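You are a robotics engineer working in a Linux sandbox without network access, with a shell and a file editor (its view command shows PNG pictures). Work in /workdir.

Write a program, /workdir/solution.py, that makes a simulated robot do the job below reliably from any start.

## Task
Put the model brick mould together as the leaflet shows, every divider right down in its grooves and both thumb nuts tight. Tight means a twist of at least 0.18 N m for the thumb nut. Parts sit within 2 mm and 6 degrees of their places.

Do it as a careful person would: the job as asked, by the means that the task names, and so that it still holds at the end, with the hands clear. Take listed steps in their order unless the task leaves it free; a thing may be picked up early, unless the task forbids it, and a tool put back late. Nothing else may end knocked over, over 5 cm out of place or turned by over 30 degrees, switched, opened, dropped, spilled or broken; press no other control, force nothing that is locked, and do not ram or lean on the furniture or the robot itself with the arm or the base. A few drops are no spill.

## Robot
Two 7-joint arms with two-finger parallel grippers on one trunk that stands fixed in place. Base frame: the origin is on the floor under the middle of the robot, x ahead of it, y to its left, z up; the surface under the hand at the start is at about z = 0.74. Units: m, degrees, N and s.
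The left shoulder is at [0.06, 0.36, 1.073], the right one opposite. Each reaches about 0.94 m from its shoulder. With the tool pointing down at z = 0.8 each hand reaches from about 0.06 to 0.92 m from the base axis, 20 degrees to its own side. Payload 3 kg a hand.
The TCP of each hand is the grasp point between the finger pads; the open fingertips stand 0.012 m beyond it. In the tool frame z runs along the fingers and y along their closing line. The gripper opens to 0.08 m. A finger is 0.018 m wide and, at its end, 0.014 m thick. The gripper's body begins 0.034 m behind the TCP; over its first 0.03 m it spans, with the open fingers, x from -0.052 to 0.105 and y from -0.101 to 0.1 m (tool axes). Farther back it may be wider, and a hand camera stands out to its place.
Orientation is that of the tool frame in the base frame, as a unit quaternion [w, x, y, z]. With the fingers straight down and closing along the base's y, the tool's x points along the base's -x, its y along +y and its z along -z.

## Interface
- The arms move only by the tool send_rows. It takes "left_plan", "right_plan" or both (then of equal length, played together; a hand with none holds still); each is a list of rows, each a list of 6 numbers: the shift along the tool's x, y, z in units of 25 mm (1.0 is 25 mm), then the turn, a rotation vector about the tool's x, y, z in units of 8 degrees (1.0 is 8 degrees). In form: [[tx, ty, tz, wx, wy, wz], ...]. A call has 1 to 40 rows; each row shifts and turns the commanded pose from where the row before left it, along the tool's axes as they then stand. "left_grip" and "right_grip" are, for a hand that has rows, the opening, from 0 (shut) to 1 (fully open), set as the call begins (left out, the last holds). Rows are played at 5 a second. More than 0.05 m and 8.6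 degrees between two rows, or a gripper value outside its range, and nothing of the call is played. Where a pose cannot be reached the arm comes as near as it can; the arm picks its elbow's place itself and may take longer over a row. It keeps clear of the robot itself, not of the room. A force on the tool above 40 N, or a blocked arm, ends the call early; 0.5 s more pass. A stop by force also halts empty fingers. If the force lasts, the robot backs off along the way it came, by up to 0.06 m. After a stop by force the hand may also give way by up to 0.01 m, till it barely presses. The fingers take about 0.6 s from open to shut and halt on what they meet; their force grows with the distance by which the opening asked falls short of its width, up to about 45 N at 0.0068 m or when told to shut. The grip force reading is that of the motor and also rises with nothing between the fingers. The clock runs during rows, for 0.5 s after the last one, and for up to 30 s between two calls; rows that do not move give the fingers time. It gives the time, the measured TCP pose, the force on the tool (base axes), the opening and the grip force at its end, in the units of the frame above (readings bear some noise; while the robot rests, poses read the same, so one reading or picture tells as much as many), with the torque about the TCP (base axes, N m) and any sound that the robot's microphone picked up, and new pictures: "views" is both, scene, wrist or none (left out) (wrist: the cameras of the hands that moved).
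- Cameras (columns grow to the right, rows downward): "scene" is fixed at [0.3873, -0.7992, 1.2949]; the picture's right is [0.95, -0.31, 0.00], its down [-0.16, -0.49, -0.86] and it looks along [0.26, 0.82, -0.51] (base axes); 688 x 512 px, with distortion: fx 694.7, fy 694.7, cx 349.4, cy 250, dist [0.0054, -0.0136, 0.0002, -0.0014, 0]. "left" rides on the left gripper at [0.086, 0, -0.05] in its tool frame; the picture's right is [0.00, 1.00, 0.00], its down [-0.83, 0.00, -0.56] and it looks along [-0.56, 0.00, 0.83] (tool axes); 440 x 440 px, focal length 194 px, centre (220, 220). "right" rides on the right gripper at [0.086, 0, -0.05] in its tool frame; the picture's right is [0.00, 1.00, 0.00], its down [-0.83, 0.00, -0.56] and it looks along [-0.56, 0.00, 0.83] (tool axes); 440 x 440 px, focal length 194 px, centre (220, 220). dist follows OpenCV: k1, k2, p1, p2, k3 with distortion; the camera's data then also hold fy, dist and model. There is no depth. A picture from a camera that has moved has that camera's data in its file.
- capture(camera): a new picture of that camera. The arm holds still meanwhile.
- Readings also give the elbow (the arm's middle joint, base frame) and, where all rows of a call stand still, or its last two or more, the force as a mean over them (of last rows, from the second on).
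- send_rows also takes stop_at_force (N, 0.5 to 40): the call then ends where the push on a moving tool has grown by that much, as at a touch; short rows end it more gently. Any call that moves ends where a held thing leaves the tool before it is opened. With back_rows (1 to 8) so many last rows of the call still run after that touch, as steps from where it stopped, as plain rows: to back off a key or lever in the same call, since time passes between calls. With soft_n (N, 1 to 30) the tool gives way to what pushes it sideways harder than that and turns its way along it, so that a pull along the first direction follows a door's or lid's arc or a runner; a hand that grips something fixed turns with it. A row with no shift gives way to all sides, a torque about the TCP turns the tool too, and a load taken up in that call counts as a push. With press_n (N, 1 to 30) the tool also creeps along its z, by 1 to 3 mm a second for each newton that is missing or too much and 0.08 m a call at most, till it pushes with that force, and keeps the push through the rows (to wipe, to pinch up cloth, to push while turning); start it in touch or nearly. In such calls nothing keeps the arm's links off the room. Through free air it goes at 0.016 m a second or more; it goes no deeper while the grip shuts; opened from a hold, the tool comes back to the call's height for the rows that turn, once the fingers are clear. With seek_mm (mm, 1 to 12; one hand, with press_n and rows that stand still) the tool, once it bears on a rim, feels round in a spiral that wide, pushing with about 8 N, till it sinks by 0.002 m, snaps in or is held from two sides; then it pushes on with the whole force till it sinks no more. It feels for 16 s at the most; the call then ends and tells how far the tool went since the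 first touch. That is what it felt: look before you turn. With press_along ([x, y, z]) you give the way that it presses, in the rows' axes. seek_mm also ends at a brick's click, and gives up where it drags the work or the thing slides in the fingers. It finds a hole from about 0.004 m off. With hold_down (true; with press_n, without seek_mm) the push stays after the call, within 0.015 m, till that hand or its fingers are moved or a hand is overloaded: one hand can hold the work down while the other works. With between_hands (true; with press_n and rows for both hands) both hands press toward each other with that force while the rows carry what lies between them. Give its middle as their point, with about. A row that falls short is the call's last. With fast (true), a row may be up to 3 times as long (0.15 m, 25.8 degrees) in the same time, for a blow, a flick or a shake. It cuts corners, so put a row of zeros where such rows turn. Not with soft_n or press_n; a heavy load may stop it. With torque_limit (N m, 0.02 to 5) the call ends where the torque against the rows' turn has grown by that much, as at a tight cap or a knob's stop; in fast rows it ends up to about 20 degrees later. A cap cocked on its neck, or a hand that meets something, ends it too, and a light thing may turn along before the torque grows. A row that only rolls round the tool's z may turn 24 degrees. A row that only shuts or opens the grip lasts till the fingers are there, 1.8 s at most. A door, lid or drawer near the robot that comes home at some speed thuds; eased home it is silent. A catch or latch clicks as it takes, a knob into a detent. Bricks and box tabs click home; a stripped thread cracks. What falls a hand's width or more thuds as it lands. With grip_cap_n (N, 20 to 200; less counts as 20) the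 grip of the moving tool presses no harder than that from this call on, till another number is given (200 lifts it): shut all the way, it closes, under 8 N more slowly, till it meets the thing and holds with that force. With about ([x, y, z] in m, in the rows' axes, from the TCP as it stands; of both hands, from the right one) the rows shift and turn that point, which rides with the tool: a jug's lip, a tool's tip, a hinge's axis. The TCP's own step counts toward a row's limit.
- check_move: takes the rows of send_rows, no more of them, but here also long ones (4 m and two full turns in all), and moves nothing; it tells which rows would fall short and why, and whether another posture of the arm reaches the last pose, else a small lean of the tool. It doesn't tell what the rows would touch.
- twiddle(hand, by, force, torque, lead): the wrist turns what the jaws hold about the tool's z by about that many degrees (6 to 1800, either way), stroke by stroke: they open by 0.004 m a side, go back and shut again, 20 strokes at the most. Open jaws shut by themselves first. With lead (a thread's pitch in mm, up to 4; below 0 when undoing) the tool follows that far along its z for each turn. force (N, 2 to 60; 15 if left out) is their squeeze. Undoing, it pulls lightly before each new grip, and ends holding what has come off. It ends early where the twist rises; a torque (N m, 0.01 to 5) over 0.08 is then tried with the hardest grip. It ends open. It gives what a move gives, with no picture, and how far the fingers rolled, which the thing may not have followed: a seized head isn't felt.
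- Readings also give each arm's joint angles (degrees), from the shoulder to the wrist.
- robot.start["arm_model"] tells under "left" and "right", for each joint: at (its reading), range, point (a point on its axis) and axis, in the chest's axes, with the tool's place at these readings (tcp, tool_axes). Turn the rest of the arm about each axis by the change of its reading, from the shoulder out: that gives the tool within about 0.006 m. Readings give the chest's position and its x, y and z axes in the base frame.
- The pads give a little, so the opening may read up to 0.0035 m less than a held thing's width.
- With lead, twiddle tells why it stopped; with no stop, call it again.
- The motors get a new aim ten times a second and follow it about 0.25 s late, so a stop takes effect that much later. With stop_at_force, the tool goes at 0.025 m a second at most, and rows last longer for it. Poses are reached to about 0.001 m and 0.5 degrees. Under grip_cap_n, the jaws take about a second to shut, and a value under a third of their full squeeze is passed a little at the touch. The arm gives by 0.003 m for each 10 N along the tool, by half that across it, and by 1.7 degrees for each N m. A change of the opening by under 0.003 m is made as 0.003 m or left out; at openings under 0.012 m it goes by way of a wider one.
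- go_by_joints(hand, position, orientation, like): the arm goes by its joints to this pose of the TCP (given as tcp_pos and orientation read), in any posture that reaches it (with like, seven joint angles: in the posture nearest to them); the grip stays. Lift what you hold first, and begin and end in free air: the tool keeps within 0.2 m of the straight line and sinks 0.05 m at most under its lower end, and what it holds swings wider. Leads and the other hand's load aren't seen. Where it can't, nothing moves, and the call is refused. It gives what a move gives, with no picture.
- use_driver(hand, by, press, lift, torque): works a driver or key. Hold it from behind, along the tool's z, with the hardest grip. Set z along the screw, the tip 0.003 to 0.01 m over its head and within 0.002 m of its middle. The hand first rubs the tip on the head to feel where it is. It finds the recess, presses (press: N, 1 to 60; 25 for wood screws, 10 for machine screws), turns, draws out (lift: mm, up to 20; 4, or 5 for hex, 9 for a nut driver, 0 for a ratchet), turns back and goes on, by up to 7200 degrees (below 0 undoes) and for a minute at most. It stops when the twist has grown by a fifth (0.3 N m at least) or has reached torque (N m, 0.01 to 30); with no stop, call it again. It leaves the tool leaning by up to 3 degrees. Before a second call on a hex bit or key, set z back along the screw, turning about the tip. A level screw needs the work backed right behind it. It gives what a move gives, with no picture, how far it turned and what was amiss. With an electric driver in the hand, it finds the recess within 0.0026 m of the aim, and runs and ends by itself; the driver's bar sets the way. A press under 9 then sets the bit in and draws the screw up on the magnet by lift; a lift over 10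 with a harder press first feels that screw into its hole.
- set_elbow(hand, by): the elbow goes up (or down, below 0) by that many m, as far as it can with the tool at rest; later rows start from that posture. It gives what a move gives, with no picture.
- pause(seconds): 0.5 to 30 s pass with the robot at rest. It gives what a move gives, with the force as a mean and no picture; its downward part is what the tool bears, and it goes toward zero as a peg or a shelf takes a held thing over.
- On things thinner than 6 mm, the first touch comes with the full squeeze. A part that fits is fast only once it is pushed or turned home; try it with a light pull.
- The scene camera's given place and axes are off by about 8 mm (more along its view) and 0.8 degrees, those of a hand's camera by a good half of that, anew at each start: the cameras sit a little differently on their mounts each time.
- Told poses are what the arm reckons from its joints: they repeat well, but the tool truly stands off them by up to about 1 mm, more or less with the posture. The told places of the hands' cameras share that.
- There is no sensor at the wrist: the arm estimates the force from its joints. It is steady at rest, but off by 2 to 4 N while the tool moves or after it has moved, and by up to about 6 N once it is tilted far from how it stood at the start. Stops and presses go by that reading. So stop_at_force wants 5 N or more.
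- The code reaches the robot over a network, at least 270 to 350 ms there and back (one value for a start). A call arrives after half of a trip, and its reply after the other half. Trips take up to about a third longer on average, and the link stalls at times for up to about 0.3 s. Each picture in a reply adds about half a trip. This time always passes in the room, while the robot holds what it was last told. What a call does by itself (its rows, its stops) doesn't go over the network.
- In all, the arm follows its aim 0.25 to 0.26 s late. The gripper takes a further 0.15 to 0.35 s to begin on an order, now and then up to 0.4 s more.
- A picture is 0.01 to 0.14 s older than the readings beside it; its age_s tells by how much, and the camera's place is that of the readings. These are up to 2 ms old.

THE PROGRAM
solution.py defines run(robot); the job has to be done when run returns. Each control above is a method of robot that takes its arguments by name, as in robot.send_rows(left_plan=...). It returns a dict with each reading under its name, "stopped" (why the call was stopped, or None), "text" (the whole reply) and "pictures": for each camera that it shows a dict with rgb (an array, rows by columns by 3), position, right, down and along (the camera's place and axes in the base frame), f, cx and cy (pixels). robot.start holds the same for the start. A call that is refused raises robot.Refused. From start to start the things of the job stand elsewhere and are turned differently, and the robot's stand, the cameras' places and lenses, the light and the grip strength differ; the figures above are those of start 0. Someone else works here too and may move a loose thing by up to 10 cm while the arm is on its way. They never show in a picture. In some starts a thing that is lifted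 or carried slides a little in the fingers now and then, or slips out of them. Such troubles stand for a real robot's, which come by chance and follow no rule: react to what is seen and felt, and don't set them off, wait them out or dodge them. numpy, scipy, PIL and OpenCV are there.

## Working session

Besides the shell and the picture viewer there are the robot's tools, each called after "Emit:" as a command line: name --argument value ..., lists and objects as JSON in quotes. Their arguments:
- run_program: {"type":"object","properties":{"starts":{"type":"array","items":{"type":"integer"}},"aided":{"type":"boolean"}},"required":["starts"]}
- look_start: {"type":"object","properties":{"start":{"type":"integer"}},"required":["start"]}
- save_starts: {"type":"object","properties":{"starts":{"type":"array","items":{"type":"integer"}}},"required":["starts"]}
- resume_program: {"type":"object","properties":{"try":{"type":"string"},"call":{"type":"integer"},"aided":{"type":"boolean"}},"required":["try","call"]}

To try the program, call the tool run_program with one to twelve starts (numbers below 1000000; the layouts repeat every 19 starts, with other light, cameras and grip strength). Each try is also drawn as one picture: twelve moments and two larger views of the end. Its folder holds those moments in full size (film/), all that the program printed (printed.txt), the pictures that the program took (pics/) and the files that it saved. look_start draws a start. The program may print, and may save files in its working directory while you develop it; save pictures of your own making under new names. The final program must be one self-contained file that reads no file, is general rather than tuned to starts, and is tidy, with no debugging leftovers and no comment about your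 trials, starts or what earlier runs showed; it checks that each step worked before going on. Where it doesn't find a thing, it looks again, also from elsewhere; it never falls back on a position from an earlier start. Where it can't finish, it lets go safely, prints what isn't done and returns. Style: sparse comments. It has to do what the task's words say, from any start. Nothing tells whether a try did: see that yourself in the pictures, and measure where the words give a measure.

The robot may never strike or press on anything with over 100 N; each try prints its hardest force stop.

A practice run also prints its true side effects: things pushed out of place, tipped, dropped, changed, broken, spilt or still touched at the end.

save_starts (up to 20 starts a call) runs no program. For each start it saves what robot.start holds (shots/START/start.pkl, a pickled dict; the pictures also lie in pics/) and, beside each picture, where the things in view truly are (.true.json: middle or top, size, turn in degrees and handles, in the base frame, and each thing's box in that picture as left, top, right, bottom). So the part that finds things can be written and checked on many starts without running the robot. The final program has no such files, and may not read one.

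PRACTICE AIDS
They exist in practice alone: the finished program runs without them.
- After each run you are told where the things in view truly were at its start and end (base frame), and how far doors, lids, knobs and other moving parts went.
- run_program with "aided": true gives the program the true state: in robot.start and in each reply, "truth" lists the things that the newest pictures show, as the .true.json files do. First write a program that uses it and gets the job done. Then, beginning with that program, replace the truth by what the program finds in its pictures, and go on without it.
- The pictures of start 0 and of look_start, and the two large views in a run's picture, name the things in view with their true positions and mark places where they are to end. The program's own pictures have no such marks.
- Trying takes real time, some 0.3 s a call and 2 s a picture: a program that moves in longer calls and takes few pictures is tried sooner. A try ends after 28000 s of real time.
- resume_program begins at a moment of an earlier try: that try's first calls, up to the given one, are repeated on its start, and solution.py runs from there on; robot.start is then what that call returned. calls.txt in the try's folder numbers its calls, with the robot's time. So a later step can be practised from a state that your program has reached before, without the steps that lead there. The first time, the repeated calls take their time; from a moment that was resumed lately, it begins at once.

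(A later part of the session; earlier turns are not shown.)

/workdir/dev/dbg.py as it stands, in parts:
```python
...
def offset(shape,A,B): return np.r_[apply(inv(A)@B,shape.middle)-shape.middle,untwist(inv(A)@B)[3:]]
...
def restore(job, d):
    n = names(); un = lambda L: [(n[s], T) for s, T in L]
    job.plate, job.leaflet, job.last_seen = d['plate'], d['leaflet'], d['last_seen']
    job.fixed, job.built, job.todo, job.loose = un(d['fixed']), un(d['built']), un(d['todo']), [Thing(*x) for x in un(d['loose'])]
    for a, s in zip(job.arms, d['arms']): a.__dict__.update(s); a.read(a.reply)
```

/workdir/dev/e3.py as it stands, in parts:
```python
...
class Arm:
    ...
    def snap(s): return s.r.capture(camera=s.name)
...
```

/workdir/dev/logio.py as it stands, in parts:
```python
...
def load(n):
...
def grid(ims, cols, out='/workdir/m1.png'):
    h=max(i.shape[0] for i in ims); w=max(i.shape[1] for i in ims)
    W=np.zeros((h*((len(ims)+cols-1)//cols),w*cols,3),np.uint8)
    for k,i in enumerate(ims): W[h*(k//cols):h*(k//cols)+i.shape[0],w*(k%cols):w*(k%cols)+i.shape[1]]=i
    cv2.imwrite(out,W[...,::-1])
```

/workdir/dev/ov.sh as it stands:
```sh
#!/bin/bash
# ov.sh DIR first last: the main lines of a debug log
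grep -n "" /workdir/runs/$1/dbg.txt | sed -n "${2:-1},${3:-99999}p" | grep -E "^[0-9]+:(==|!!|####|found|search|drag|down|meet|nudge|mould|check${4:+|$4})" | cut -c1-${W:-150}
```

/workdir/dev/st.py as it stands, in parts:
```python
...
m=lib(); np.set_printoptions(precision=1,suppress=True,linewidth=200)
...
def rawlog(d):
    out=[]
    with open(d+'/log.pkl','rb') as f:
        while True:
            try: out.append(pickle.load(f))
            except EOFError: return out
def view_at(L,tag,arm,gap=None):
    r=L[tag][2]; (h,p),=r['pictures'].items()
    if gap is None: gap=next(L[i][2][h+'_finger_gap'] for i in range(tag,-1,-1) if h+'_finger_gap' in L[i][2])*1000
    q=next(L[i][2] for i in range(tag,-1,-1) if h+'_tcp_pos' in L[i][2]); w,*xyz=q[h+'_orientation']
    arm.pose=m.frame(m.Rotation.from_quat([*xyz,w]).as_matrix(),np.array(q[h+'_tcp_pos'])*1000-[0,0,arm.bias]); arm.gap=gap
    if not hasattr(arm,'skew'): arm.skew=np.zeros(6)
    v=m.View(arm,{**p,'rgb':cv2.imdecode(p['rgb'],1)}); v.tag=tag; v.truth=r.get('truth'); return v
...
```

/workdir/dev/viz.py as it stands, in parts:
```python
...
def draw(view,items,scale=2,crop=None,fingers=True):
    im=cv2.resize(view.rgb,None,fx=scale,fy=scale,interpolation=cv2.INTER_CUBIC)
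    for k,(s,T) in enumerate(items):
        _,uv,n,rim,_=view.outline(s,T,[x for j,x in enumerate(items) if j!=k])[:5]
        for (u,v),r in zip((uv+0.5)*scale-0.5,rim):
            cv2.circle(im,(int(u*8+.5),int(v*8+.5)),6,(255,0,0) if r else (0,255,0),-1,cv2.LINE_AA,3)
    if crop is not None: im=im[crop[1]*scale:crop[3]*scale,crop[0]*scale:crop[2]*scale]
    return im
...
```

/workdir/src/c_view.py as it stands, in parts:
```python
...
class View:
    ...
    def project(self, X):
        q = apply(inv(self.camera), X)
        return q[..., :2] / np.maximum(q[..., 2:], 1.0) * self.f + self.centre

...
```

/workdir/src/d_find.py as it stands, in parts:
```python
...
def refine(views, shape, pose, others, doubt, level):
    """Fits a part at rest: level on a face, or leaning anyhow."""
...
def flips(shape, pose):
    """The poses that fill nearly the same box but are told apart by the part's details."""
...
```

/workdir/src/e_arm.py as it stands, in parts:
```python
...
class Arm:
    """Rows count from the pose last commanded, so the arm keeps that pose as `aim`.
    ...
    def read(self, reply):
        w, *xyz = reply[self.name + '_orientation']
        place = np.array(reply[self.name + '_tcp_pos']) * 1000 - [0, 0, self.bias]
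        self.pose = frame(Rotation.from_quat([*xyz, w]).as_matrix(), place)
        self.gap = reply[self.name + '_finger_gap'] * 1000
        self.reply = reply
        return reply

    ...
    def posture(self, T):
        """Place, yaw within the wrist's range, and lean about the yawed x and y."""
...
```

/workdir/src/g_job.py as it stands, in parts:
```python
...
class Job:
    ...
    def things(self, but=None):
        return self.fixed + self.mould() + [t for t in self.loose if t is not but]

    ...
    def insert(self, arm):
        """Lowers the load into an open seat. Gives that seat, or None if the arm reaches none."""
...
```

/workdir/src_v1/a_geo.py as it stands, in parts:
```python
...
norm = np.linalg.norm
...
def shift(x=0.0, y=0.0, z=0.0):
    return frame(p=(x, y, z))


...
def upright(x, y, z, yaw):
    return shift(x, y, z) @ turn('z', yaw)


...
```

```bash
cd /workdir; export OMP_NUM_THREADS=1 OPENBLAS_NUM_THREADS=1; cat > dev/joints.py <<'E'
import sys; sys.path.insert(0,'/workdir/dev')
from st import *
L=rawlog('/workdir/runs/'+sys.argv[1]); h=sys.argv[2]; a,b=int(sys.argv[3]),int(sys.argv[4])
A=m.Arm.__new__(m.Arm); A.name=h; A.side=1 if h=='left' else -1; A.shoulder=np.array([60.,360*A.side,1073]); A.bias=0
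np.set_printoptions(precision=0); last=None
for i,(n,k,r) in enumerate(L):
    if a<=i<=b and h+'_tcp_pos' in r and (h+'_plan' in k or k.get('hand')==h):
        A.read(r); q=np.array(r[h+'_joint angles'])
        if last is None or abs(q-last).max()>8: print(i,n[:4],A.posture(A.pose),q,np.array(r[h+'_elbow'])*1000,(r['stopped'] or '')[:40],[x for x in r if 'short' in x]); last=q
E
python3 dev/joints.py 013_start40 right 0 340; python3 - <<'E'
import sys; sys.path.insert(0,'/workdir/dev')
from st import *
L=rawlog('/workdir/runs/013_start40'); print(L[325][2]['text'][-900:]); print(L[0][2]['arm_model']['right'])
E
```

```text
2 send [580.  40. 973.   0.   0.   0.] [ 23.  25.  17. 100.  -8.  56.  43.] [ 240. -259. 1326.]  []
4 send [620.   6. 864.   0.   0.   0.] [ 21.  36.  14.  99. -11.  46.  40.] [ 287. -251. 1281.]  []
6 send [613.  -7. 858. -45.  -0. -10.] [ 36.  34.  -1. 104. -14.  42.  89.] [ 260. -220. 1290.]  []
8 send [627. -54. 830.  30.   0. -26.] [ 15.  34.   9. 120. -39.   2.  30.] [ 294. -286. 1289.]  []
10 send [660. -82. 835.  90.   0. -25.] [-31.  59.  57. 106. -38.  35. -51.] [ 347. -453. 1198.]  []
12 send [ 694. -342.  923.   75.   -0.    0.] [-46.  38.  54. 106. -38.  56. -50.] [ 271. -481. 1291.]  []
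14 send [ 644. -278.  921.    0.   -0.   -0.] [-35.  25.  45. 117. -24.  47.  24.] [ 247. -418. 1335.]  []
16 send [ 693. -216.  921.  -75.   -0.    0.] [-13.  30.  29. 103. -18.  51.  99.] [ 286. -371. 1309.]  []
18 send [ 590. -480.  928.   -0.   -0.   -0.] [-54.  14.  41. 128. -14.  42.  -3.] [ 185. -438. 1365.]  []
58 send [794. -66. 834.  89.  -0.  -0.] [  3.  71.  40.  50. -40.  70. -55.] [ 376. -289. 1114.]  []
60 send [ 815. -119.  803.   88.   -6.    0.] [ -3.  71.  39.  58. -46.  59. -53.] [ 382. -326. 1117.]  []
66 send [642. -24. 838. 102.  -0.  -0.] [-10.  52.  48.  96. -46.  54. -46.] [ 349. -349. 1224.]  []
80 send [640.   2. 826.  22.  -0. -10.] [  6.  44.  28. 102. -38.  34.  35.] [ 325. -295. 1252.]  []
82 send [658.  20. 822. 101.   1.   0.] [ -0.  57.  43.  84. -44.  57. -47.] [ 359. -304. 1193.]  []
84 send [ 591. -481.  927.    0.    0.   -0.] [-51.  14.  39. 128. -12.  42.  -4.] [ 187. -435. 1364.]  []
92 send [ 751. -339.  834.  -88.    0.    0.] [-12.  43.  16.  92. -15.  46.  99.] [ 333. -395. 1248.]  []
100 send [692. -13. 838. 101.   0.   0.] [ -6.  60.  49.  81. -48.  61. -49.] [ 366. -329. 1183.]  []
110 send [688.  12. 826.  22.  -0. -10.] [  4.  52.  33.  89. -41.  41.  33.] [ 348. -296. 1214.]  []
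112 send [658.  19. 822. 102.  -0.   0.] [ -3.  59.  47.  85. -48.  58. -45.] [ 363. -316. 1187.]  []
114 send [ 589. -479.  931.    0.   -0.   -0.] [-57.  14.  45. 128. -16.  43.  -2.] [ 182. -442. 1365.]  []
173 send [596. 210. 821.  83.  -0.   0.] [ 26.  71.  42.  54. -43.  68. -21.] [ 324. -173. 1118.]  []
175 send [588. 149. 782.  83.   1.   4.] [ 17.  67.  42.  70. -46.  63. -19.] [ 345. -216. 1141.]  []
184 send [431.  31. 762.  90.   1.  16.] [  6.  47.  44. 114. -53.  56.  -6.] [ 325. -276. 1244.]  []
188 send [482.  30. 822.   0.  -0.   0.] [  6.  34.  36. 120. -34.  37.  65.] [ 286. -288. 1298.]  []
190 send [418.  32. 779.  -1.  -0.   0.] [ 12.  34.  32. 128. -38.  28.  75.] [ 281. -268. 1295.]  []
201 send [500.  16. 862.  90.  -0. -45.] [   1.   44.   22.  107. -119.  -32.   52.] [ 335. -322. 1246.]  []
214 send [499. -69. 946.  90.  -1. -45.] [ -31.   43.   56.  109. -163.  -33.   89.] [ 309. -430. 1273.]  []
215 send [ 546. -290.  937.   42.   -0.  -21.] [  -5.   18.    4.  116. -156.  -33.  118.] [ 234. -369. 1349.]  []
230 send [ 549. -312.  931.   37.   -1.  -20.] [   2.   18.   -6.  116. -154.  -33.  120.] [ 236. -362. 1348.]  []
254 send [ 551. -326.  929.   34.   -2.  -19.] [   8.   18.  -14.  116. -152.  -32.  120.] [ 236. -355. 1348.]  []
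294 send [ 553. -349.  922.   29.   -2.  -18.] [  15.   20.  -24.  116. -148.  -33.  120.] [ 240. -347. 1345.]  []
329 send [ 565. -327.  895.   38.   -3.  -16.] [   8.   25.  -13.  111. -154.  -33.  118.] [ 267. -349. 1326.]  []
, 0.4795, 0.9276]
left_orientation: [0.0, -0.002, 1.0, 0.0]
left_ft_force: [-0.4, -1.9, -0.3]
left_torque: [0.12, 0.0, 0.06]
left_finger_gap: 0.0801
left_grip_force: 0.1
left_joint angles: [1.4, 10.9, -14.2, 128.0, 4.1, 41.5, -15.4]
left_elbow: [0.1991, 0.377, 1.3681]
right_tcp_pos: [0.5563, -0.3487, 0.9135]
right_orientation: [0.152, -0.254, 0.955, 0.014]
right_ft_force: [1.8, 0.9, -0.6]
right_torque: [0.05, 0.03, -0.07]
right_finger_gap: 0.0801
right_grip_force: 0.1
right_joint angles: [17.0, 21.7, -26.1, 115.6, -147.1, -32.8, 117.9]
right_elbow: [0.248, -0.34, 1.339]
right hand out of reach, approached as far as the arm can: row 2 (row 2: joint 6, 7 at its end (1 is at the shoulder); short by 0.01 m and 3.0 degrees)
right joints allow a turn about the tool's z of: [0.0, -340.0]
chest position: [0.0, 0.0001, 1.0729]
chest axes: [[1.0, 0.0, 0.0], [0.0, 1.0, -0.0001], [0.0, 0.0001, 1.0]]
{'at': [11.1, -18.52, 7.97, 140.74, 2.98, 57.6, 17.05], 'range': [[-164.0, 164.0], [-99.0, 99.0], [-164.0, 164.0], [6.0, 174.0], [-164.0, 164.0], [-33.0, 179.0], [-209.0, 119.0]], 'point': [[0.06, -0.36, 0.0], [0.06, -0.36, 0.0], [-0.0385, -0.3793, 0.2996], [0.0353, -0.3532, 0.3256], [0.3863, -0.2409, 0.1897], [0.3863, -0.2409, 0.1897], [0.4705, -0.2151, 0.0828]], 'axis': [[0.0, 0.0, 1.0], [-0.1925, 0.9813, 0.0], [-0.3117, -0.0612, 0.9482], [-0.3197, 0.9465, -0.0441], [0.8076, 0.2479, -0.535], [-0.2935, 0.956, -0.0001], [0.0009, 0.0002, -1.0]], 'slides': [False, False, False, False, False, False, False], 'tcp': [0.4706, -0.2151, -0.0172], 'tool_axes': [[-1.0, -0.0002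, -0.0009], [-0.0002, 1.0, 0.0002], [0.0009, 0.0002, -1.0]]}
```

```bash
cd /workdir; sed -n 76,164p runs/013_start41/dbg.txt | grep -v "  plate \[" | cut -c1-170
```

```text
found rail [649.6  13.7 772.5] 179 hull 0.59 q 0.58
== rail right stage 298.70
pick rail right 136 True q 0.90 [-1.6 -0.9 -0.3  0.7  0.7 -0.6] hand [629.8 -37.4 787.2  69.   -0.7   0.7] open 28 [-55.    0.    0.5]
  near q 0.94 0.89 [ 1.8 -0.1  0.5  0.   0.   0.1] [ 1.7 -0.1  0.2  0.  -0.   0. ]
  shut -0.05 11.50 rival 1.04
  load 144 [ 0.6  0.  -0.3  0.1  0.2 -0.1] q 0.85
  stop right 344.20 [ 0.2 -0.4  6.6] [0.1, 0.1, 1.0] 11.50 stopped in row 12 (right hand): the force on the tool changed by as much as was asked; the
down rail [470.  30. 769.] 180.00 [470.  -24.4 768.2  89.9   0.1  -0.2] left 6.6
judge spine 150 [-0.   0.3  1.7  0.6 -0.9  0. ] apart 3.0 q [0.42, -0.02, -0.03] | plate err [-0.6 -0.6 -0.2] rel err [-0.1  0.2  2.4] true [ 0.   0.1 25. ]
== rail left pass 320.00
pick rail left 153 True q 0.76 [-0.7  1.5 -0.   0.  -0.   0.4] hand [470.   30.  768.5 -90.    0.    0. ] open 28 [-0.   0.   0.5]
  near q 0.90 0.83 [ 0.2 -0.3 -0.3 -0.   0.  -0. ] [ 0.  -0.2 -0.6 -0.   0.  -0. ]
  shut 0.23 11.80 rival 1.05
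  load 161 [ 0.2  0.   0.6  0.   0.4 -0.1] q 0.91
check left every row is in reach
check right every row is in reach
meet [500.1  44.3 922.7  40.1 -68.9  57.8] [499.9  15.7 922.9 139.8 -68.8 -57.9] [ 0.   0.  28.5]
  load 165 [ 0.9  0.  -0.3 -0.   0.5 -0.2] q 0.91
  take 168 [-0.3  0.5  0.3  0.2 -0.4 -0. ] q 0.68
  take 170 [-0.2  0.1 -1.5 -0.3  0.5  0. ] q 0.64
  taken 11.80 [-0.7, 1.3, -0.3]
  load 179 [ 0.1 -0.  -1.   0.  -0.4  0.1] q 0.43
  load 181 [ 0.1 -0.  -1.  -0.  -0.3  0.1] q 0.30
  load 181 [ 0.3 -0.  -1.  -0.  -0.3  0.1] q 0.31
  load 184 [ 0.  -0.  -0.9 -0.  -0.6  0. ] q 0.30
  load 184 [ 0.2 -0.  -0.9 -0.1 -0.6  0. ] q 0.30
  depth [-1.6  0.2  3.2] F [-2.4, -1.1, 9.1]
  stop right 435.30 [0.9 1.8 5.7] [0.9, 3.4, 7.4] 11.80 None
  load 186 [ 0.1 -0.  -1.  -0.  -0.8 -0. ] q 0.30
  load 186 [ 0.1 -0.  -1.  -0.2 -0.9 -0. ] q 0.30
  depth [-2.5  0.1  3.2] F [0.9, 3.4, 7.4]
  stop right 444.90 [-0.2 -2.  -2.7] [1.2, 1.0, 8.0] 11.80 None
  load 188 [ 0.1 -0.  -1.  -0.  -0.4 -0.1] q 0.29
  load 188 [ 0.4 -0.1 -1.1  0.1 -0.4 -0.1] q 0.29
  depth [0.  0.  0.7] F [1.2, 1.0, 8.0]
judge rail 191 [-0.1  0.2 -0.4  1.3  0.  -0.3] apart 1.2 q [0.3] | plate err [-0.3 -0.8  0.3] rel err [-0.4  0.1  0.3] true [ 0.5 24.7 25. ]
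judge spine 195 [ 0.1 -2.9  0.  13.9 -0.2  0. ] apart 6.5 q [0.08, -0.11, 0.24] | plate err [-0.3 -0.8  0.3] rel err [-0.   0.2 -0.3] true [ 0.1 -3.1 26. ]
nudge right [ 0.  -6.4 39.8] [676.4  50.4 819.9  69.8 -35.   -0. ]
judge spine 201 [ 0.   0.4  1.8  0.7 -0.7  0.1] apart 2.9 q [0.43, -0.03, -0.03] | plate err [-0.3 -0.8  0.3] rel err [0.  0.4 2.5] true [-0.  0. 25.]
== rail right direct 471.40
pick rail right 203 True q 0.79 [ 1.1 -0.5  0.5 -0.  -0.   0. ] hand [ 820.8 -237.4  776.5   89.    -0.    -0. ] open 28 [ 0.   0.  28.5]
  near q 0.75 0.77 [-1.3  0.   0.   0.  -0.  -0. ] [-0.5  0.  -0.3 -0.  -0.   0. ]
  shut -0.90 11.80 rival 0.98
#### DROP rail 11 18 [701.5 -53.9 839.7] 210
!! the rail slipped out of the fingers
judge spine 213 [-0.2  0.   2.8 -0.9  0.1  0. ] apart 3.0 q [0.41, -0.04, -0.09] | plate err [-0.3 -0.8  0.3] rel err [-0.2  0.   3.5] true [-0.  0. 25.]
search rail [656.9  15.6 839.8]
found rail [709.3 -33.1 754.5] 90 hull 0.78 q 0.77
== rail left stage 412.80
pick rail left 222 False q 1.01 [-0.9 -1.7  0.2 -0.2  0.3 -0.3] hand [ 693.3  -90.3  765.  -105.6    0.5   -4.3] open 45 [60.  -6.  14.5]
  near q 0.94 0.92 [-0.1  0.6  0.4 -0.5  0.  -0.1] [0.4 0.8 0.4 0.2 0.1 0. ]
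  shut -0.24 28.50 rival 0.80
  load 231 [-0.   0.   0.3  0.1  0.3 -0.3] q 1.09
  stop left 541.50 [0.6 0.1 7.7] [0.2, -0.5, 3.0] 28.50 stopped in row 13 (left hand): the force on the tool changed by as much as was asked; the 
down rail [455.5  30.  746. ] 90.00 [469.9 -29.9 752.3 -90.3   0.1  -0.3] left 7.7
judge spine 237 [-0.   0.1  1.3  0.1 -0.   0. ] apart 1.3 q [0.28, -0.08, 0.0] | plate err [-0.3 -0.8  0.3] rel err [-0.   0.1  2. ] true [-0.  0. 25.]
== rail left pass 548.20
pick rail left 239 True q 1.07 [ 0.1 -0.6  0.2 -0.   0.2  0. ] hand [470.   90.  753.4 -90.    0.    0. ] open 45 [-60.   -7.4  14.5]
  near q 0.95 1.03 [-0.3  0.2  0.   0.   0.  -0. ] [-0.3  0.1  0.   0.   0.  -0. ]
  shut 0.06 28.50 rival 0.82
  load 248 [ 0.1  0.1  0.3 -0.   0.1  0.2] q 0.94
check left every row is in reach
check right right hand would fall short: row 7 (row 7: the arm would meet the other arm; short by 0.015 m and 0.0 degrees; no clear posture reaches the last pose 
check left every row is in reach
check right right hand would fall short: row 9 (row 9: the arm would meet the other arm; short by 0.011 m and 0.0 degrees; no clear posture reaches the last pose 
check left every row is in reach
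check right every row is in reach
meet [ 552.2   48.3  879.3 -173.1   47.3   10.1] [447.8  11.7 868.5   8.5  43.  -22.2] [49.9  0.  30.6]
  load 256 [ 0.1  0.1  0.3  0.1 -0.2  0.1] q 0.91
  take 259 [ 1.  -0.3 -2.3  0.  -0.6  0.4] q 0.91
  take 261 [ 0.4 -0.2  0.3 -0.1 -0.2 -0. ] q 0.89
  taken 11.50 [0.0, 2.0, -1.5]
  load 270 [ 0.8  0.  -1.3 -0.  -0.4  0.2] q 0.70
  load 272 [ 0.8  0.  -1.3 -0.1 -0.5  0.2] q 0.57
  load 275 [ 0.5  0.  -1.2  0.  -0.4  0.1] q 0.47
  depth [ 0.  -0.1 -0.2] F [-1.5, 0.8, 3.7]
mould [659.5  76.  742.2] -110.19 0.7726036 0.25
judge rail 285 [ 0.1 -0.   0.  -0.8 -0.   0. ] apart 0.3 q [0.46] | plate err [ 0.1 -0.1 -0.1] rel err [-0.4 -0.7  0.8] true [  0.5 -24.4  25. ]
judge spine 289 [  0.2   2.9   1.9 -12.8  -0.2   0. ] apart 6.6 q [0.12, 0.19, -0.06] | plate err [ 0.1 -0.1 -0.1] rel err [ 0.3 -0.2  1.6] true [-0.1  3.1 26. ]
nudge right [ 0.1  6.1 41.8] [699.4  41.4 821.4  69.7 -35.    0. ]
judge spine 295 [ 0.1 -0.2  2.2  0.2 -0.9  0.1] apart 3.6 q [0.41, 0.01, -0.04] | plate err [ 0.1 -0.1 -0.1] rel err [ 0.1 -0.2  2.9] true [ 0. -0. 25.]
```

```bash
cd /workdir; dev/ov.sh 013_start42 18 400 'pick divider|  near' | sed -n 1,200p | grep -v "^[0-9]*:check" | awk 'NR<16 || /DROP|!!|found|down|meet|stage|pass|search div/' | head -60; echo; dev/ov.sh 013_start43 18 60 'pick|  near|  shut'
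```

```text
18:== spine left direct 72.70
20:  near q 0.82 0.82 [ 0.1 -0.   0.3  0.3  0.   0.2] [ 0.  -0.   0.2  0.4  0.   0.1]
22:#### DROP spine 4 15 [770.5 308.9 838. ] 43
23:!! the spine slipped out of the fingers
24:search spine [740.4 237.3 838. ]
25:found spine [756.2 272.  762.8] 180 hull 0.77 q 0.60
26:== spine left stage 135.90
28:  near q 0.90 0.89 [ 0.9  0.2 -0.2  0.  -0.  -0. ] [ 0.9  0.  -0.5 -0.  -0.  -0. ]
29:!! the spine lies the other way round
30:== spine left direct 147.70
32:  near q 0.80 0.85 [-0.3 -0.   0.3 -0.2 -0.1  0. ] [-0.3 -0.1  0.2 -0.1 -0.1  0. ]
56:== rail right direct 39.50
58:  near q 0.80 0.84 [-0.3 -0.2 -0.  -0.  -0.   0. ] [-0.3 -0.1  0.  -0.  -0.  -0. ]
69:nudge right [ 0.3  6.2 40.1] [727.8  46.3 819.8  90.1 -35.   -0. ]
71:== rail right direct 263.30
129:#### DROP divider 4 16 [645.7 373.6 850. ] 211
130:!! the divider slipped out of the fingers
131:search divider [655.4 300.5 851.1]
132:found divider [650.  250.7 770.6] 90 hull 0.82 q 0.49
133:== divider left stage 484.60
140:down divider [470.   10.5 762.5] 90.00 [470.   42.5 768.3 -90.   -0.   -0. ] left 23.9
141:== divider right pass 328.90
144:!! the divider has been moved
145:search divider [470.   30.  762.5]
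146:found divider [469.8  50.5 761.9] 94 hull 0.82 q 0.16
147:search divider [684.7 335.2 740. ]
148:search divider [ 708.5 -210.   740. ]
149:search divider [679.   65.8 742.3]
150:search divider [480.   65.8   0. ]
151:found divider [470.9  55.  759.7] 0 hull 0.80 q 0.23
152:search divider [ 480.  -214.2    0. ]
153:search divider [480.  345.8   0. ]
154:search divider [ 700.  -414.2    0. ]
155:search divider [700.  545.8   0. ]
169:search divider [684.7 335.2 740. ]
170:search divider [ 708.5 -210.   740. ]
171:search divider [679.1  65.6 742.3]
172:search divider [480.   65.6   0. ]
173:found divider [470.9  54.7 759.7] 0 hull 0.79 q 0.24
174:search divider [ 480.  -214.4    0. ]
175:search divider [480.  345.6   0. ]
176:search divider [ 700.  -414.4    0. ]
177:search divider [700.  545.6   0. ]
178:!! a divider is not to be found
179:search divider [684.7 335.2 740. ]
180:search divider [ 708.5 -210.   740. ]
181:search divider [679.1  65.6 742.3]
182:search divider [480.   65.6   0. ]
183:found divider [470.9  55.  759.6] 0 hull 0.75 q 0.21
184:search divider [ 480.  -214.4    0. ]
185:search divider [480.  345.6   0. ]
186:search divider [ 700.  -414.4    0. ]
187:search divider [700.  545.6   0. ]
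188:!! a divider is not to be found
189:search divider [684.7 335.2 740. ]
190:search divider [ 708.5 -210.   740. ]
191:search divider [679.1  65.6 742.3]
192:search divider [480.   65.6   0. ]
193:found divider [469.6  50.4 763.4] 93 hull 0.73 q 0.26
194:search divider [ 480.  -214.4    0. ]

18:found bar [ 634.9 -230.4  752.3] 0 hull 0.78 q 0.91
19:found bar [ 634.8 -290.6  752.2] 0 hull 0.74 q 0.88
20:== spine left stage 72.60
21:pick spine left 36 False q 0.90 [  1.    1.9  -7.1 -10.6   0.8   0. ] hand [808.9 274.5 776.1 -88.2   8.9  -0. ] open 20 [-0.  0.  2.]
22:  near q 0.84 0.87 [-1.   0.6  0.  -2.  -0.5  0. ] [-0.6  0.2 -1.  -0.6 -0.1 -0. ]
23:  shut 0.01 3.20 rival 0.98
27:down spine [470.  30. 769.] 180.00 [469.1  33.7 765.4 -89.6   1.9  -3.5] left 14.8
28:== spine left pass 133.70
29:pick spine left 50 True q 0.65 [ 2.  -1.2 -0.2  0.   0.  -0.7] hand [470.   11.  754.4 -90.    0.    0. ] open 20 [19.   0.  14.6]
30:  near q 0.54 0.58 [ 0.   0.  -0.1  0.  -0.   0.4] [-0.1  0.  -0.3  0.  -0.   0.2]
31:  shut 0.38 3.60 rival 0.92
33:check left every row is in reach
34:check right right hand would fall short: row 29, 30 (row 29: joint 5, 6 at its end (1 is at the shoulder); short by 0.011 m and 6.0 degrees; no cle
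35:check left every row is in reach
36:check right right hand would fall short: row 32, 33 (row 32: joint 5, 6 at its end (1 is at the shoulder); short by 0.009 m and 5.0 degrees; no cle
37:check left left hand would fall short: row 22 (row 22: joint 5, 6 at its end (1 is at the shoulder); short by 0.046 m and 1.0 degrees; another post
38:check left every row is in reach
39:check right right hand would fall short: row 18 (row 18: the arm would meet the other arm; short by 0.009 m and 0.0 degrees; no clear posture reach
40:check left every row is in reach
41:check right right hand would fall short: row 34, 35 (row 34: joint 5, 6 at its end (1 is at the shoulder); short by 0.009 m and 6.0 degrees; no cle
42:check left every row is in reach
43:check right right hand would fall short: row 23, 24, 25, 26, 27 (row 23: joint 2, 5 at its end (1 is at the shoulder); short by 0.017 m and 6.0 deg
44:check left every row is in reach
45:check right right hand would fall short: row 23, 24, 25, 26, 27, 28, 29, 30 (row 23: joint 2, 5 at its end (1 is at the shoulder); short by 0.015 m
46:check left every row is in reach
47:check right right hand would fall short: row 22, 23, 24, 25 (row 22: joint 2, 5 at its end (1 is at the shoulder); short by 0.019 m and 6.0 degrees
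48:check left every row is in reach
49:check right right hand would fall short: row 22, 23, 24, 25, 26, 27, 28, 29, 30, 31, 32 (row 22: joint 5 at its end (1 is at the shoulder); short b
50:check left every row is in reach
51:check right right hand would fall short: row 25, 26, 27, 28, 29, 30, 31, 32, 33, 34, 35 (row 25: joint 5 at its end (1 is at the shoulder); short b
52:check left left hand would fall short: row 16, 17, 18, 19, 20, 21, 22, 23 (row 16: joint 5 at its end (1 is at the shoulder); short by 0.004 m and 
53:check left left hand would fall short: row 15, 16, 17, 18, 19, 20, 21 (row 15: joint 2, 5 at its end (1 is at the shoulder); short by 0.003 m and 5
54:!! the hands cannot meet
57:down spine [470.  30. 769.] 180.00 [469.9  12.3 753.9 -89.9   0.   -0.3] left 7.5
58:== spine left pass 169.70
59:pick spine left 87 True q 0.65 [ 3.7 -0.6 -0.3  0.   0.  -0.1] hand [470.   11.  754.4 -90.    0.    0. ] open 20 [19.   0.  14.6]
60:  near q 0.71 0.70 [-0.7  0.1 -0.5  0.  -0.  -0.4] [-0.7 -0.  -0.6  0.  -0.  -0.4]
```

```bash
cd /workdir; dev/ov.sh 013_start44 18 260 'pick rail|  near|judge rail|  depth' | grep -v "^[0-9]*:check" | head -70; dev/ov.sh 013_start45 18 40
```

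```text
18:== spine left direct 72.40
20:  near q 0.79 0.80 [-0.1  0.   1.   0.2  0.1  0. ] [ 0.3 -0.   0.6  0.1  0.1 -0. ]
22:#### DROP spine 6 16 [758.4 280.2 837.8] 43
23:!! the spine slipped out of the fingers
24:search spine [722.1 209.9 838. ]
25:found spine [755.3 241.3 749.7] 90 hull 0.86 q 0.75
26:== spine left stage 134.40
28:  near q 0.96 0.96 [ 0.1  0.1 -0.5  0.   0.   0. ] [ 0.   0.  -0.4  0.   0.2  0. ]
32:down spine [455.5  30.  742. ] 90.00 [469.9 -27.  748.9 -90.2   0.2  -0.3] left 11.4
33:== spine right pass 39.70
35:  near q 0.92 0.99 [-0.3 -0.3 -0.1  0.   0.  -0. ] [-0.1 -0.1 -0.   0.  -0.  -0. ]
41:meet [450.8  21.8 904.4 171.7 -43.1 -22.1] [ 549.2   38.2  868.5 -171.6   43.   -22.2] [-48.   0.  26.]
55:  depth [0.6 0.2 3.7] F [0.6, 0.7, 1.4]
59:  depth [-0.2  0.3  4. ] F [-2.0, 3.2, 9.3]
63:  depth [-0.8  0.5  1.8] F [-4.6, 3.2, 9.6]
66:== rail right direct 233.20
67:pick rail right 114 True q 0.83 [ 1.9 -0.1  0.9 -0.   0.   0. ] hand [ 751.  -219.   776.1   90.2   -0.     0. ] open 28 [ 0.   0.  28.5]
68:  near q 0.78 0.75 [-0.2 -0.4  0.  -0.  -0.   0. ] [-0.1 -0.2 -0.1 -0.  -0.  -0.1]
70:#### DROP rail 7 15 [ 711.3 -116.9  839.5] 121
71:!! the rail slipped out of the fingers
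73:search rail [682.5 -38.9 839.4]
74:found rail [ 688.1 -115.9  760.9] 90 hull 0.81 q 0.50
75:== rail right stage 316.50
76:pick rail right 132 False q 0.78 [ 3.6 -0.5  0.8 -0.6 -0.4  0.8] hand [ 688.2 -116.2  769.7  102.8   -0.1   -2.1] open 45 [ 0.  -8.8 14.5]
77:  near q 0.57 0.61 [ 0.7  0.8 -0.5  1.6 -0.   0.2] [ 1.  -0.4 -0.3 -3.4  0.   0.2]
81:down rail [455.5  30.  746. ] 90.00 [470.   32.  756.7  89.8   0.    0.3] left 6.9
83:== rail right pass 356.70
84:pick rail right 149 True q 0.67 [ 1.5 -0.7 -0.1 -0.  -0.1  0. ] hand [470.   92.3 754.5  90.    0.   15. ] open 45 [-62.3  -8.5  14.5]
85:  near q 0.75 0.74 [ 0.4 -0.2 -0.1 -0.   0.1 -0. ] [ 0.2 -0.2 -0.1 -0.   0.1 -0. ]
100:meet [465.2  11.9 963.2 163.2 -37.1 -43.5] [ 534.8   48.1  883.4 -148.1   24.6  -51.7] [48.   0.  28.5]
114:  depth [0.6 0.6 1.7] F [0.2, -0.6, 6.0]
119:  depth [0.5 1.  0.8] F [-1.3, -0.1, 10.5]
120:judge rail 196 [ 0.1 -0.2  2.  -0.7  1.3  0.5] apart 4.8 q [0.19] | plate err [-0.3  0.2 -0. ] rel err [-35.5   0.8  -0.3] true [35.4 24.5 28. ]
121:!! the rail is not right down
123:nudge left [-0.5 -6.4 39.9] [699.2  62.8 819.7 -70.2  34.9  -0.1]
125:== rail left direct 487.30
126:pick rail left 208 True q 0.38 [ 0.2  0.1 -0.5  0.6 -1.3 -0.5] hand [693.5  81.3 783.7 -69.7   0.6  -1.3] open 16 [ 0.   0.  28.5]
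127:  near q 0.35 0.34 [ 1.7  0.4 -0.3 -0.   0.   0.4] [-0.4  0.1 -0.2  0.   0.   0.1]
135:  depth [-0.5  0.1  2.5] F [-1.2, 0.9, 7.8]
139:  depth [-0.7  0.   3.8] F [0.8, 0.8, 8.8]
143:  depth [-1.2  0.   3.3] F [-0.3, 2.2, 9.9]
144:judge rail 228 [ 0.5  0.2  2.2 -0.5  1.2  0.2] apart 4.8 q [0.21] | plate err [ 0.4 -0.1 -0.2] rel err [-35.8   0.3  -0. ] true [35.4 24.5 27.9]
145:!! the rail is not right down
147:nudge left [-0.7 -6.5 39.9] [699.   61.9 819.6 -70.2  35.1  -0. ]
149:== rail left direct 557.90
150:pick rail left 240 True q 0.37 [-1.5 -0.3 -0.9  0.5 -1.3 -0.5] hand [693.   80.7 783.7 -70.    0.5  -1.3] open 16 [ 0.   0.  28.5]
151:  near q 0.28 0.34 [ 0.3  0.6 -0.2 -0.   0.   0.3] [ 0.3 -0.   0.3  0.   0.  -0. ]
159:  depth [-0.4  0.1  3.2] F [-1.1, 1.7, 7.9]
163:  depth [-0.8  0.2  2.7] F [0.0, 2.9, 8.6]
167:  depth [-1.3  0.3  2.9] F [-0.4, 2.8, 9.1]
168:judge rail 260 [ 0.2  0.4  2.3 -0.1  1.3  0.3] apart 4.8 q [0.19] | plate err [ 0.4  0.2 -0.1] rel err [-33.8  -0.6   0. ] true [33.5 25.2 27.9]
169:!! the rail is not right down
171:nudge left [-0.9 -6.4 40. ] [699.4  62.1 819.7 -70.2  35.   -0.1]
173:== rail left direct 628.60
174:pick rail left 272 True q 0.31 [-1.5  0.1 -1.3  0.2 -1.4  0.3] hand [693.2  80.6 783.9 -69.9   0.2  -1.4] open 16 [ 0.   0.  28.5]
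175:  near q 0.44 0.40 [ 0.6  0.1  4.7 -0.  -0.  -0.5] [-0.2 -0.1  4.5 -0.  -0.  -0.4]
176:!! the rail has been moved
178:search rail [693.3  80.3 769.9]
179:found rail [705.4  47.5 770.2] 179 hull 0.73 q 0.69
180:== rail left stage 648.10
181:pick rail left 284 True q 0.51 [-2.9  0.5  1.1  0.2  1.5 -0.1] hand [705.2  47.9 784.2 -70.5   0.2  -1.5] open 16 [-0.   0.   0.5]
182:  near q 0.68 0.58 [ 1.3 -0.5 -4.3 -0.   0.  -0. ] [ 1.3 -0.4 -4.2 -0.   0.  -0. ]
183:!! the rail has been moved
184:#### SKIP rail
186:== rail right direct 437.80
187:pick rail right 291 True q 0.89 [-1.  -0.9  0.7 -0.   0.   0.2] hand [ 816.3 -218.7  776.2  -89.9    0.    -0. ] open 28 [ 0.   0.  28.5]
188:  near q 0.85 0.83 [ 0.5  0.3 -0.  -0.   0.  -0. ] [ 0.4  0.2 -0.1  0.   0.  -0.1]
190:#### DROP rail 28 30 [702.4  55.9 841. ] 298
191:!! the rail slipped out of the fingers
193:search rail [702.1  56.3 840.9]
18:== spine left direct 71.40
22:#### DROP spine 13 16 [670.5  20.4 836.8] 43
23:!! the spine slipped out of the fingers
24:search spine [660.7  -4.  836.4]
25:found spine [785.8 -24.2 827.5] 4 hull 0.46 q -0.14
26:found spine [804.7 -10.5 801.5] 131 hull 0.57 q -0.01
27:found spine [811.9 -28.1 810.8] 60 hull 0.61 q -0.06
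28:search spine [678.1 262.2 740. ]
29:found spine [891.5 153.4 807.2] 91 hull 0.41 q -0.14
30:found spine [896.8 152.6 802.5] 87 hull 0.50 q -0.14
31:found spine [903.2 150.  797.6] 88 hull 0.50 q -0.12
32:search spine [ 715.  -335.7  740. ]
33:found spine [ 918.3 -240.7  800.8] 177 hull 0.51 q -0.10
34:found spine [ 892.8 -159.   742.7] 90 hull 0.49 q 0.42
35:found spine [ 867.1 -154.8  779.3] 51 hull 0.49 q 0.21
36:search spine [666.  -28.2 742. ]
37:found spine [847.6 -69.3 785.5] 74 hull 0.53 q -0.07
38:found spine [838.2 -72.8 791.6] 80 hull 0.53 q -0.14
39:found spine [ 873.8 -114.1  811.5] 176 hull 0.55 q -0.23
40:search spine [480.  -28.2   0. ]
```

```bash
cd /workdir; export OMP_NUM_THREADS=1 OPENBLAS_NUM_THREADS=1; cat > dev/tr.py <<'E'
import sys; sys.path.insert(0,'/workdir/dev')
from st import *
L=rawlog('/workdir/runs/'+sys.argv[1]); name=sys.argv[2]; a,b=int(sys.argv[3]),int(sys.argv[4]); last=None
for i,(n,k,r) in enumerate(L):
    if a<=i<=b and r.get('truth') and r['pictures']:
        t=[(tuple(int(round(x*1000)) for x in t['centre']),t.get('yaw'),t.get('tilt')) for t in r['truth'] if t['name'].endswith(name)]
        if t and t!=last: print(i,t); last=t
E
python3 dev/tr.py 013_start44 rail 118 200; python3 dev/tr.py 013_start41 spine 40 120;  python3 dev/tr.py 013_start41 rail 115 200; python3 dev/tr.py 013_start43 spine 0 233; sed -n 6,17p runs/013_start43/dbg.txt | grep spine; python3 dev/tr.py 013_start42 divider 208 250 | cut -c1-200
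```

```text
124 [((683, -97, 761), -77.0, 90), ((815, -220, 762), -90.0, 0)]
141 [((684, -97, 825), -77.0, 90), ((815, -220, 762), -90.0, 0)]
147 [((469, 55, 746), -90.0, 90), ((815, -220, 762), -90.0, 0)]
158 [((469, 55, 817), -90.0, 90), ((815, -220, 762), -90.0, 0)]
172 [((482, 23, 932), 16.0, 122), ((815, -220, 762), -90.0, 0)]
175 [((482, 23, 933), 16.0, 122), ((815, -220, 762), -90.0, 0)]
186 [((697, 71, 827), 109.0, 179), ((815, -220, 762), -90.0, 0)]
188 [((706, 47, 776), 110.0, 180), ((815, -220, 762), -90.0, 0)]
191 [((705, 47, 770), 110.0, 179), ((815, -220, 762), -90.0, 0)]
193 [((705, 47, 770), 110.0, 178), ((815, -220, 762), -90.0, 0)]
196 [((705, 47, 770), 110.0, 179), ((815, -220, 762), -90.0, 0)]
46 [((756, 289, 762), -95.0, 0)]
60 [((756, 289, 826), -95.0, 0)]
66 [((469, 30, 754), -90.0, 0)]
74 [((468, 30, 826), -90.0, 0)]
78 [((501, 37, 933), 0.0, 90)]
92 [((652, 53, 824), 69.0, 180)]
94 [((660, 77, 775), 70.0, 179)]
97 [((660, 75, 770), 70.0, 179)]
99 [((661, 75, 770), 70.0, 178)]
101 [((661, 75, 767), 70.0, 180)]
104 [((660, 75, 767), 70.0, 180)]
120 [((657, 76, 768), 70.0, 167)]
120 [((648, 14, 772), -109.0, 0), ((820, -238, 762), -91.0, 0)]
126 [((649, 14, 772), -111.0, 0), ((820, -238, 762), -91.0, 0)]
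144 [((649, 13, 826), -110.0, 0), ((820, -238, 762), -91.0, 0)]
150 [((471, 29, 754), -90.0, 0), ((820, -238, 762), -91.0, 0)]
161 [((472, 30, 825), -90.0, 0), ((820, -238, 762), -91.0, 0)]
165 [((501, 31, 921), 0.0, 89), ((820, -238, 762), -91.0, 0)]
179 [((676, 44, 828), -110.0, 179), ((820, -238, 762), -91.0, 0)]
181 [((683, 67, 775), -110.0, 180), ((820, -238, 762), -91.0, 0)]
184 [((684, 68, 770), -111.0, 179), ((820, -238, 762), -91.0, 0)]
186 [((685, 69, 770), -111.0, 179), ((820, -238, 762), -91.0, 0)]
188 [((684, 67, 767), -110.0, 180), ((820, -238, 762), -91.0, 0)]
0 [((808, 265, 764), -88.0, 0)]
44 [((808, 265, 820), -88.0, 3)]
50 [((471, 23, 754), -90.0, 0)]
58 [((471, 22, 826), -90.0, 0)]
81 [((471, 22, 827), -90.0, 0)]
87 [((470, 26, 754), -90.0, 0)]
95 [((470, 26, 825), -89.0, 0)]
118 [((471, 25, 826), -89.0, 0)]
124 [((470, 29, 754), -90.0, 0)]
132 [((470, 29, 825), -89.0, 0)]
161 [((470, 28, 754), -90.0, 0)]
176 [((654, -47, 772), -99.0, 0)]
found spine [805.6 265.  772.8] 11 hull 0.68 q 0.58
found spine [810.9 274.6 763.8] 171 hull 0.68 q 0.45
214 [((578, 399, 769), -92.0, 0), ((680, 28, 777), -180.0, 0), ((650, 251, 770), 70.0, 90), ((680, -11, 777), -180.0, 0), ((680, 65, 778), -180.0, 0)]
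228 [((578, 399, 769), -92.0, 0), ((680, 28, 777), -180.0, 0), ((650, 252, 823), -88.0, 62), ((680, -11, 777), -180.0, 0), ((680, 65, 778), -180.0, 0)]
235 [((578, 399, 769), -92.0, 0), ((680, 28, 777), -180.0, 0), ((470, 57, 760), 90.0, 130), ((680, -11, 777), -180.0, 0), ((680, 65, 778), -180.0, 0)]
```

```bash
cd /workdir; export OMP_NUM_THREADS=1 OPENBLAS_NUM_THREADS=1; cat > dev/pics.py <<'E'
import sys; sys.path.insert(0,'/workdir/dev')
from st import *
# pics.py DIR a b [cols] [size]
L=rawlog('/workdir/runs/'+sys.argv[1]); ims=[]
rng=[tuple(map(int,x.split('-'))) for x in sys.argv[2].split(',')]; size=int(sys.argv[4]) if len(sys.argv)>4 else 440
for i,(n,k,r) in enumerate(L):
    if any(x[0]<=i<=x[-1] for x in rng):
        for p in r['pictures'].values():
            im=cv2.resize(cv2.imdecode(p['rgb'],1)[:340],None,fx=size/440,fy=size/440,interpolation=cv2.INTER_CUBIC); cv2.putText(im,str(i),(4,16),0,0.55,(255,255,0),2); ims.append(im)
grid(ims,int(sys.argv[3]) if len(sys.argv)>3 else 3)
E
python3 dev/pics.py 013_start41 46-55,126-139 5 380
```

```text
(no output)
```

View /workdir/m1.png

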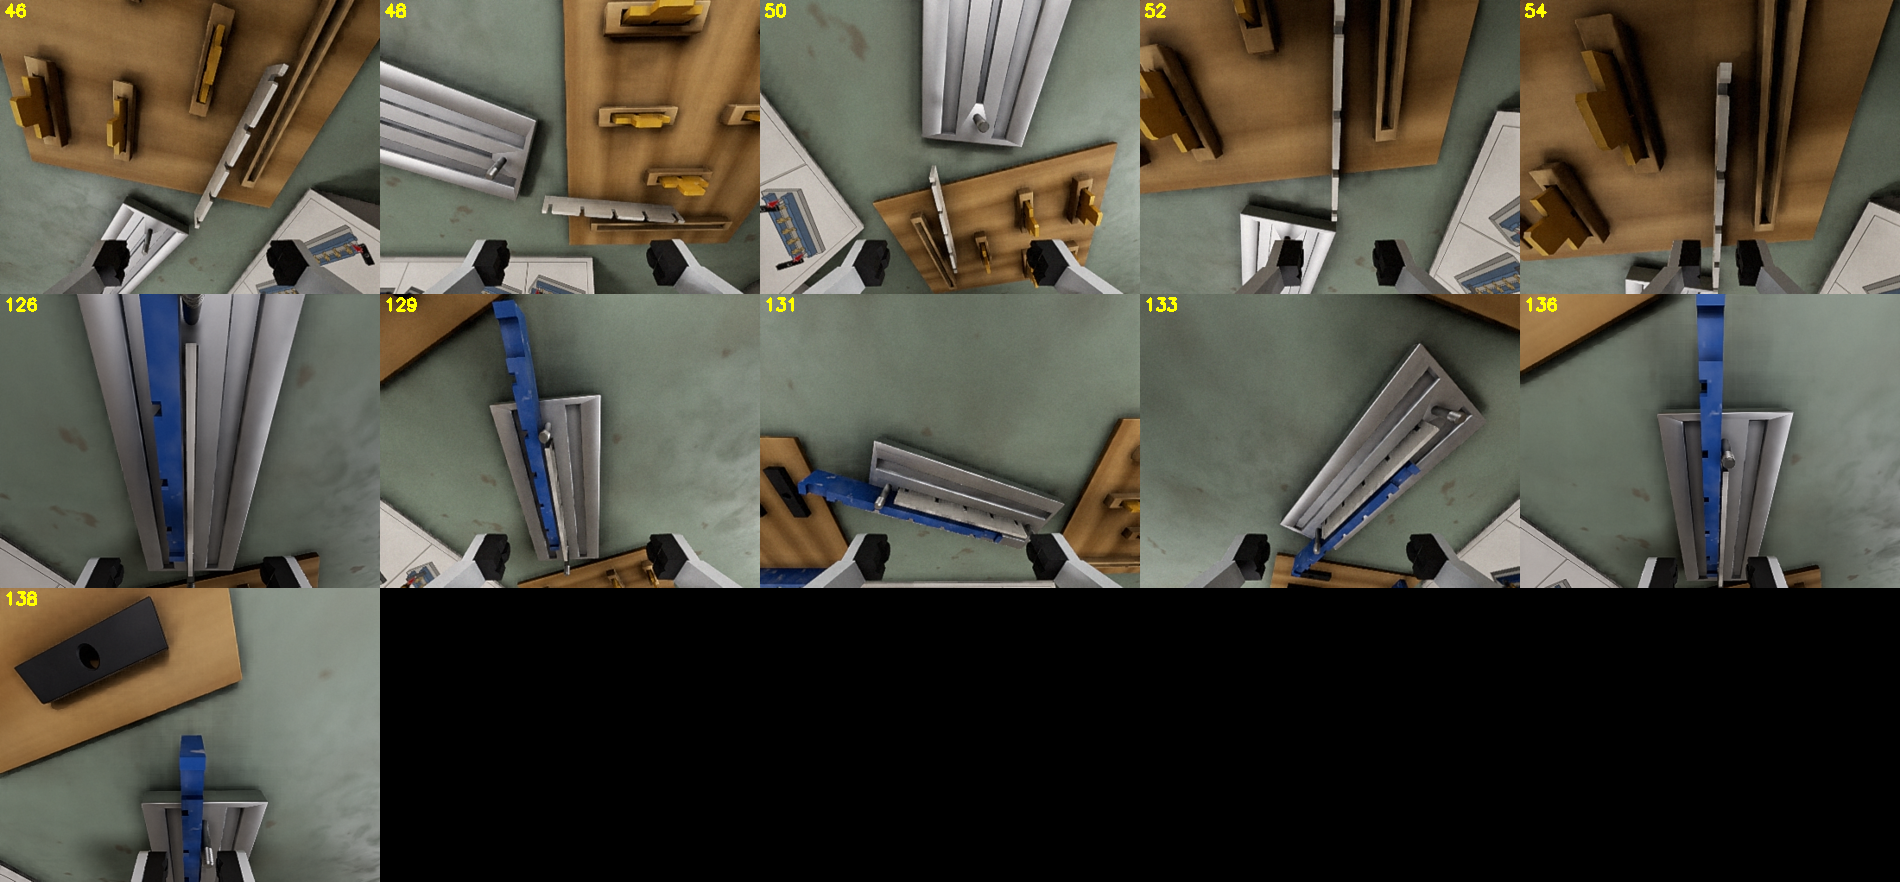

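```bash
cd /workdir; export OMP_NUM_THREADS=1 OPENBLAS_NUM_THREADS=1; cat > dev/sn.py <<'E'
import sys,time; sys.path.insert(0,'/workdir/dev')
from st import *
m.note=lambda *a:None; m.snapshot=lambda *a:None
class Run:
    def __init__(s,name):
        s.d='/workdir/runs/'+name; s.name=name; s.L=rawlog(s.d); s.snaps=[]
        with open(s.d+'/snap.pkl','rb') as f:
            while True:
                try: s.snaps.append(pickle.load(f))
                except EOFError: break
    def job(s,call):
        d=[x for x in s.snaps if x['call']<=call] or s.snaps[:1]; d=d[-1]
        job=m.Job(types.SimpleNamespace(start=s.L[0][2])); m.restore(job,d); return job
    def views(s,job,tags):
        out=[]
        for t in tags:
            if s.L[t][2]['pictures'] and t: out.append(view_at(s.L,t,job.arms['left' in s.L[t][2]['pictures']]))
        return out
def truth_pose(v,shape,near):
    c=[t for t in v.truth if t['name'].endswith(shape.name)]
    t=min(c,key=lambda t:np.linalg.norm(np.array(t['centre'])*1000-near)); return np.array(t['centre'])*1000,t['yaw'],t['tilt']
E
cat > /tmp/a.py <<'E'
import sys; sys.path.insert(0,'/workdir/dev')
from sn import *
R=Run('013_start41'); ims=[]
for shape,tags,call,near in ((m.SPINE,range(46,51),46,[756,289,762]),(m.SPINE,range(52,55),46,[756,289,762]),(m.RAIL,range(129,134),129,[649,14,772]),(m.RAIL,range(136,139),129,[649,14,772])):
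    job=R.job(call); V=R.views(job,tags); c,yaw,tilt=truth_pose(V[0],shape,np.array(near))
    pose=m.upright(*c,yaw)@m.shift(*-shape.middle); O=job.things()
    for k,T in enumerate(m.flips(shape,pose)):
        f=m.refine(V,shape,T,O,2,True); g=m.refine(V,shape,T,O,2,False)
        print(shape.name,k,'ev %.1f q %.2f'%(f.evidence,f.quality),m.offset(shape,T,f.pose),'| ev %.1f q %.2f'%(g.evidence,g.quality),m.offset(shape,T,g.pose))
        if k==0: ims+=[draw(v,[(shape,f.pose)],3,c)[:,:] for v in V[:2] for c in [(lambda u:(max(u[0]-70,0),max(u[1]-110,0),max(u[0]-70,0)+160,max(u[1]-110,0)+200))(v.project(np.array(near,float)).astype(int))]]
grid(ims,4)
E
python3 /tmp/a.py
```

```text
spine 0 ev 337.3 q 0.69 [ 0.2  0.7  1.1  0.   0.1 -0.4] | ev 342.4 q 0.70 [ 0.1  0.8  0.7 -0.3  0.2 -0.4]
spine 1 ev 421.2 q 0.71 [ 0.1 -0.8 -0.8 -0.  -0.   0.5] | ev 422.0 q 0.71 [ 0.1 -0.8 -0.7 -0.2 -0.1  0.5]
spine 0 ev 222.5 q 0.66 [-0.4  0.3  2.5  0.4  0.  -0.5] | ev 189.9 q 0.55 [-0.5  0.2  0.2 -0.5  0.1 -0.5]
spine 1 ev 250.3 q 0.75 [-0.4 -0.1 -1.5 -0.   0.   0.6] | ev 255.0 q 0.77 [-0.5 -0.  -2.9  0.  -0.9  0.5]
rail 0 ev 500.1 q 0.70 [ 0.7  0.4  0.7 -0.  -0.   0.5] | ev 504.2 q 0.69 [ 0.6  0.5  0.6  0.1 -0.2  0.4]
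rail 1 ev 310.2 q 0.40 [ 0.7 -0.5 -0.6  0.   0.  -0.4] | ev 323.2 q 0.41 [ 0.5 -0.7 -0.5  0.9  0.7  0.1]
rail 2 ev 401.6 q 0.61 [-0.7  0.4 -0.6 -0.  -0.  -0.4] | ev 413.2 q 0.62 [-0.6  0.7 -0.5 -0.5 -0.6 -0.1]
rail 3 ev 403.4 q 0.48 [-0.6 -0.4  0.7 -0.   0.   0.5] | ev 402.3 q 0.47 [-0.5 -0.6  0.6 -0.3  0.3  0.3]
rail 0 ev 346.6 q 0.80 [ 0.  -0.2  0.6 -0.  -0.   0.6] | ev 351.3 q 0.81 [ 0.3 -0.3  1.1 -0.3 -0.3  0.6]
rail 1 ev 301.6 q 0.81 [-0.   0.3 -0.6 -0.  -0.  -0.6] | ev 302.8 q 0.81 [-0.   0.4 -0.6 -0.4 -0.  -0.6]
rail 2 ev 333.9 q 0.90 [-0.  -0.2 -0.6  0.   0.  -0.6] | ev 333.7 q 0.89 [-0.  -0.4 -0.5  0.4  0.1 -0.6]
rail 3 ev 316.0 q 0.73 [-0.   0.3  0.7  0.   0.   0.6] | ev 322.1 q 0.75 [-0.   0.3  0.8  0.3  0.2  0.6]
```

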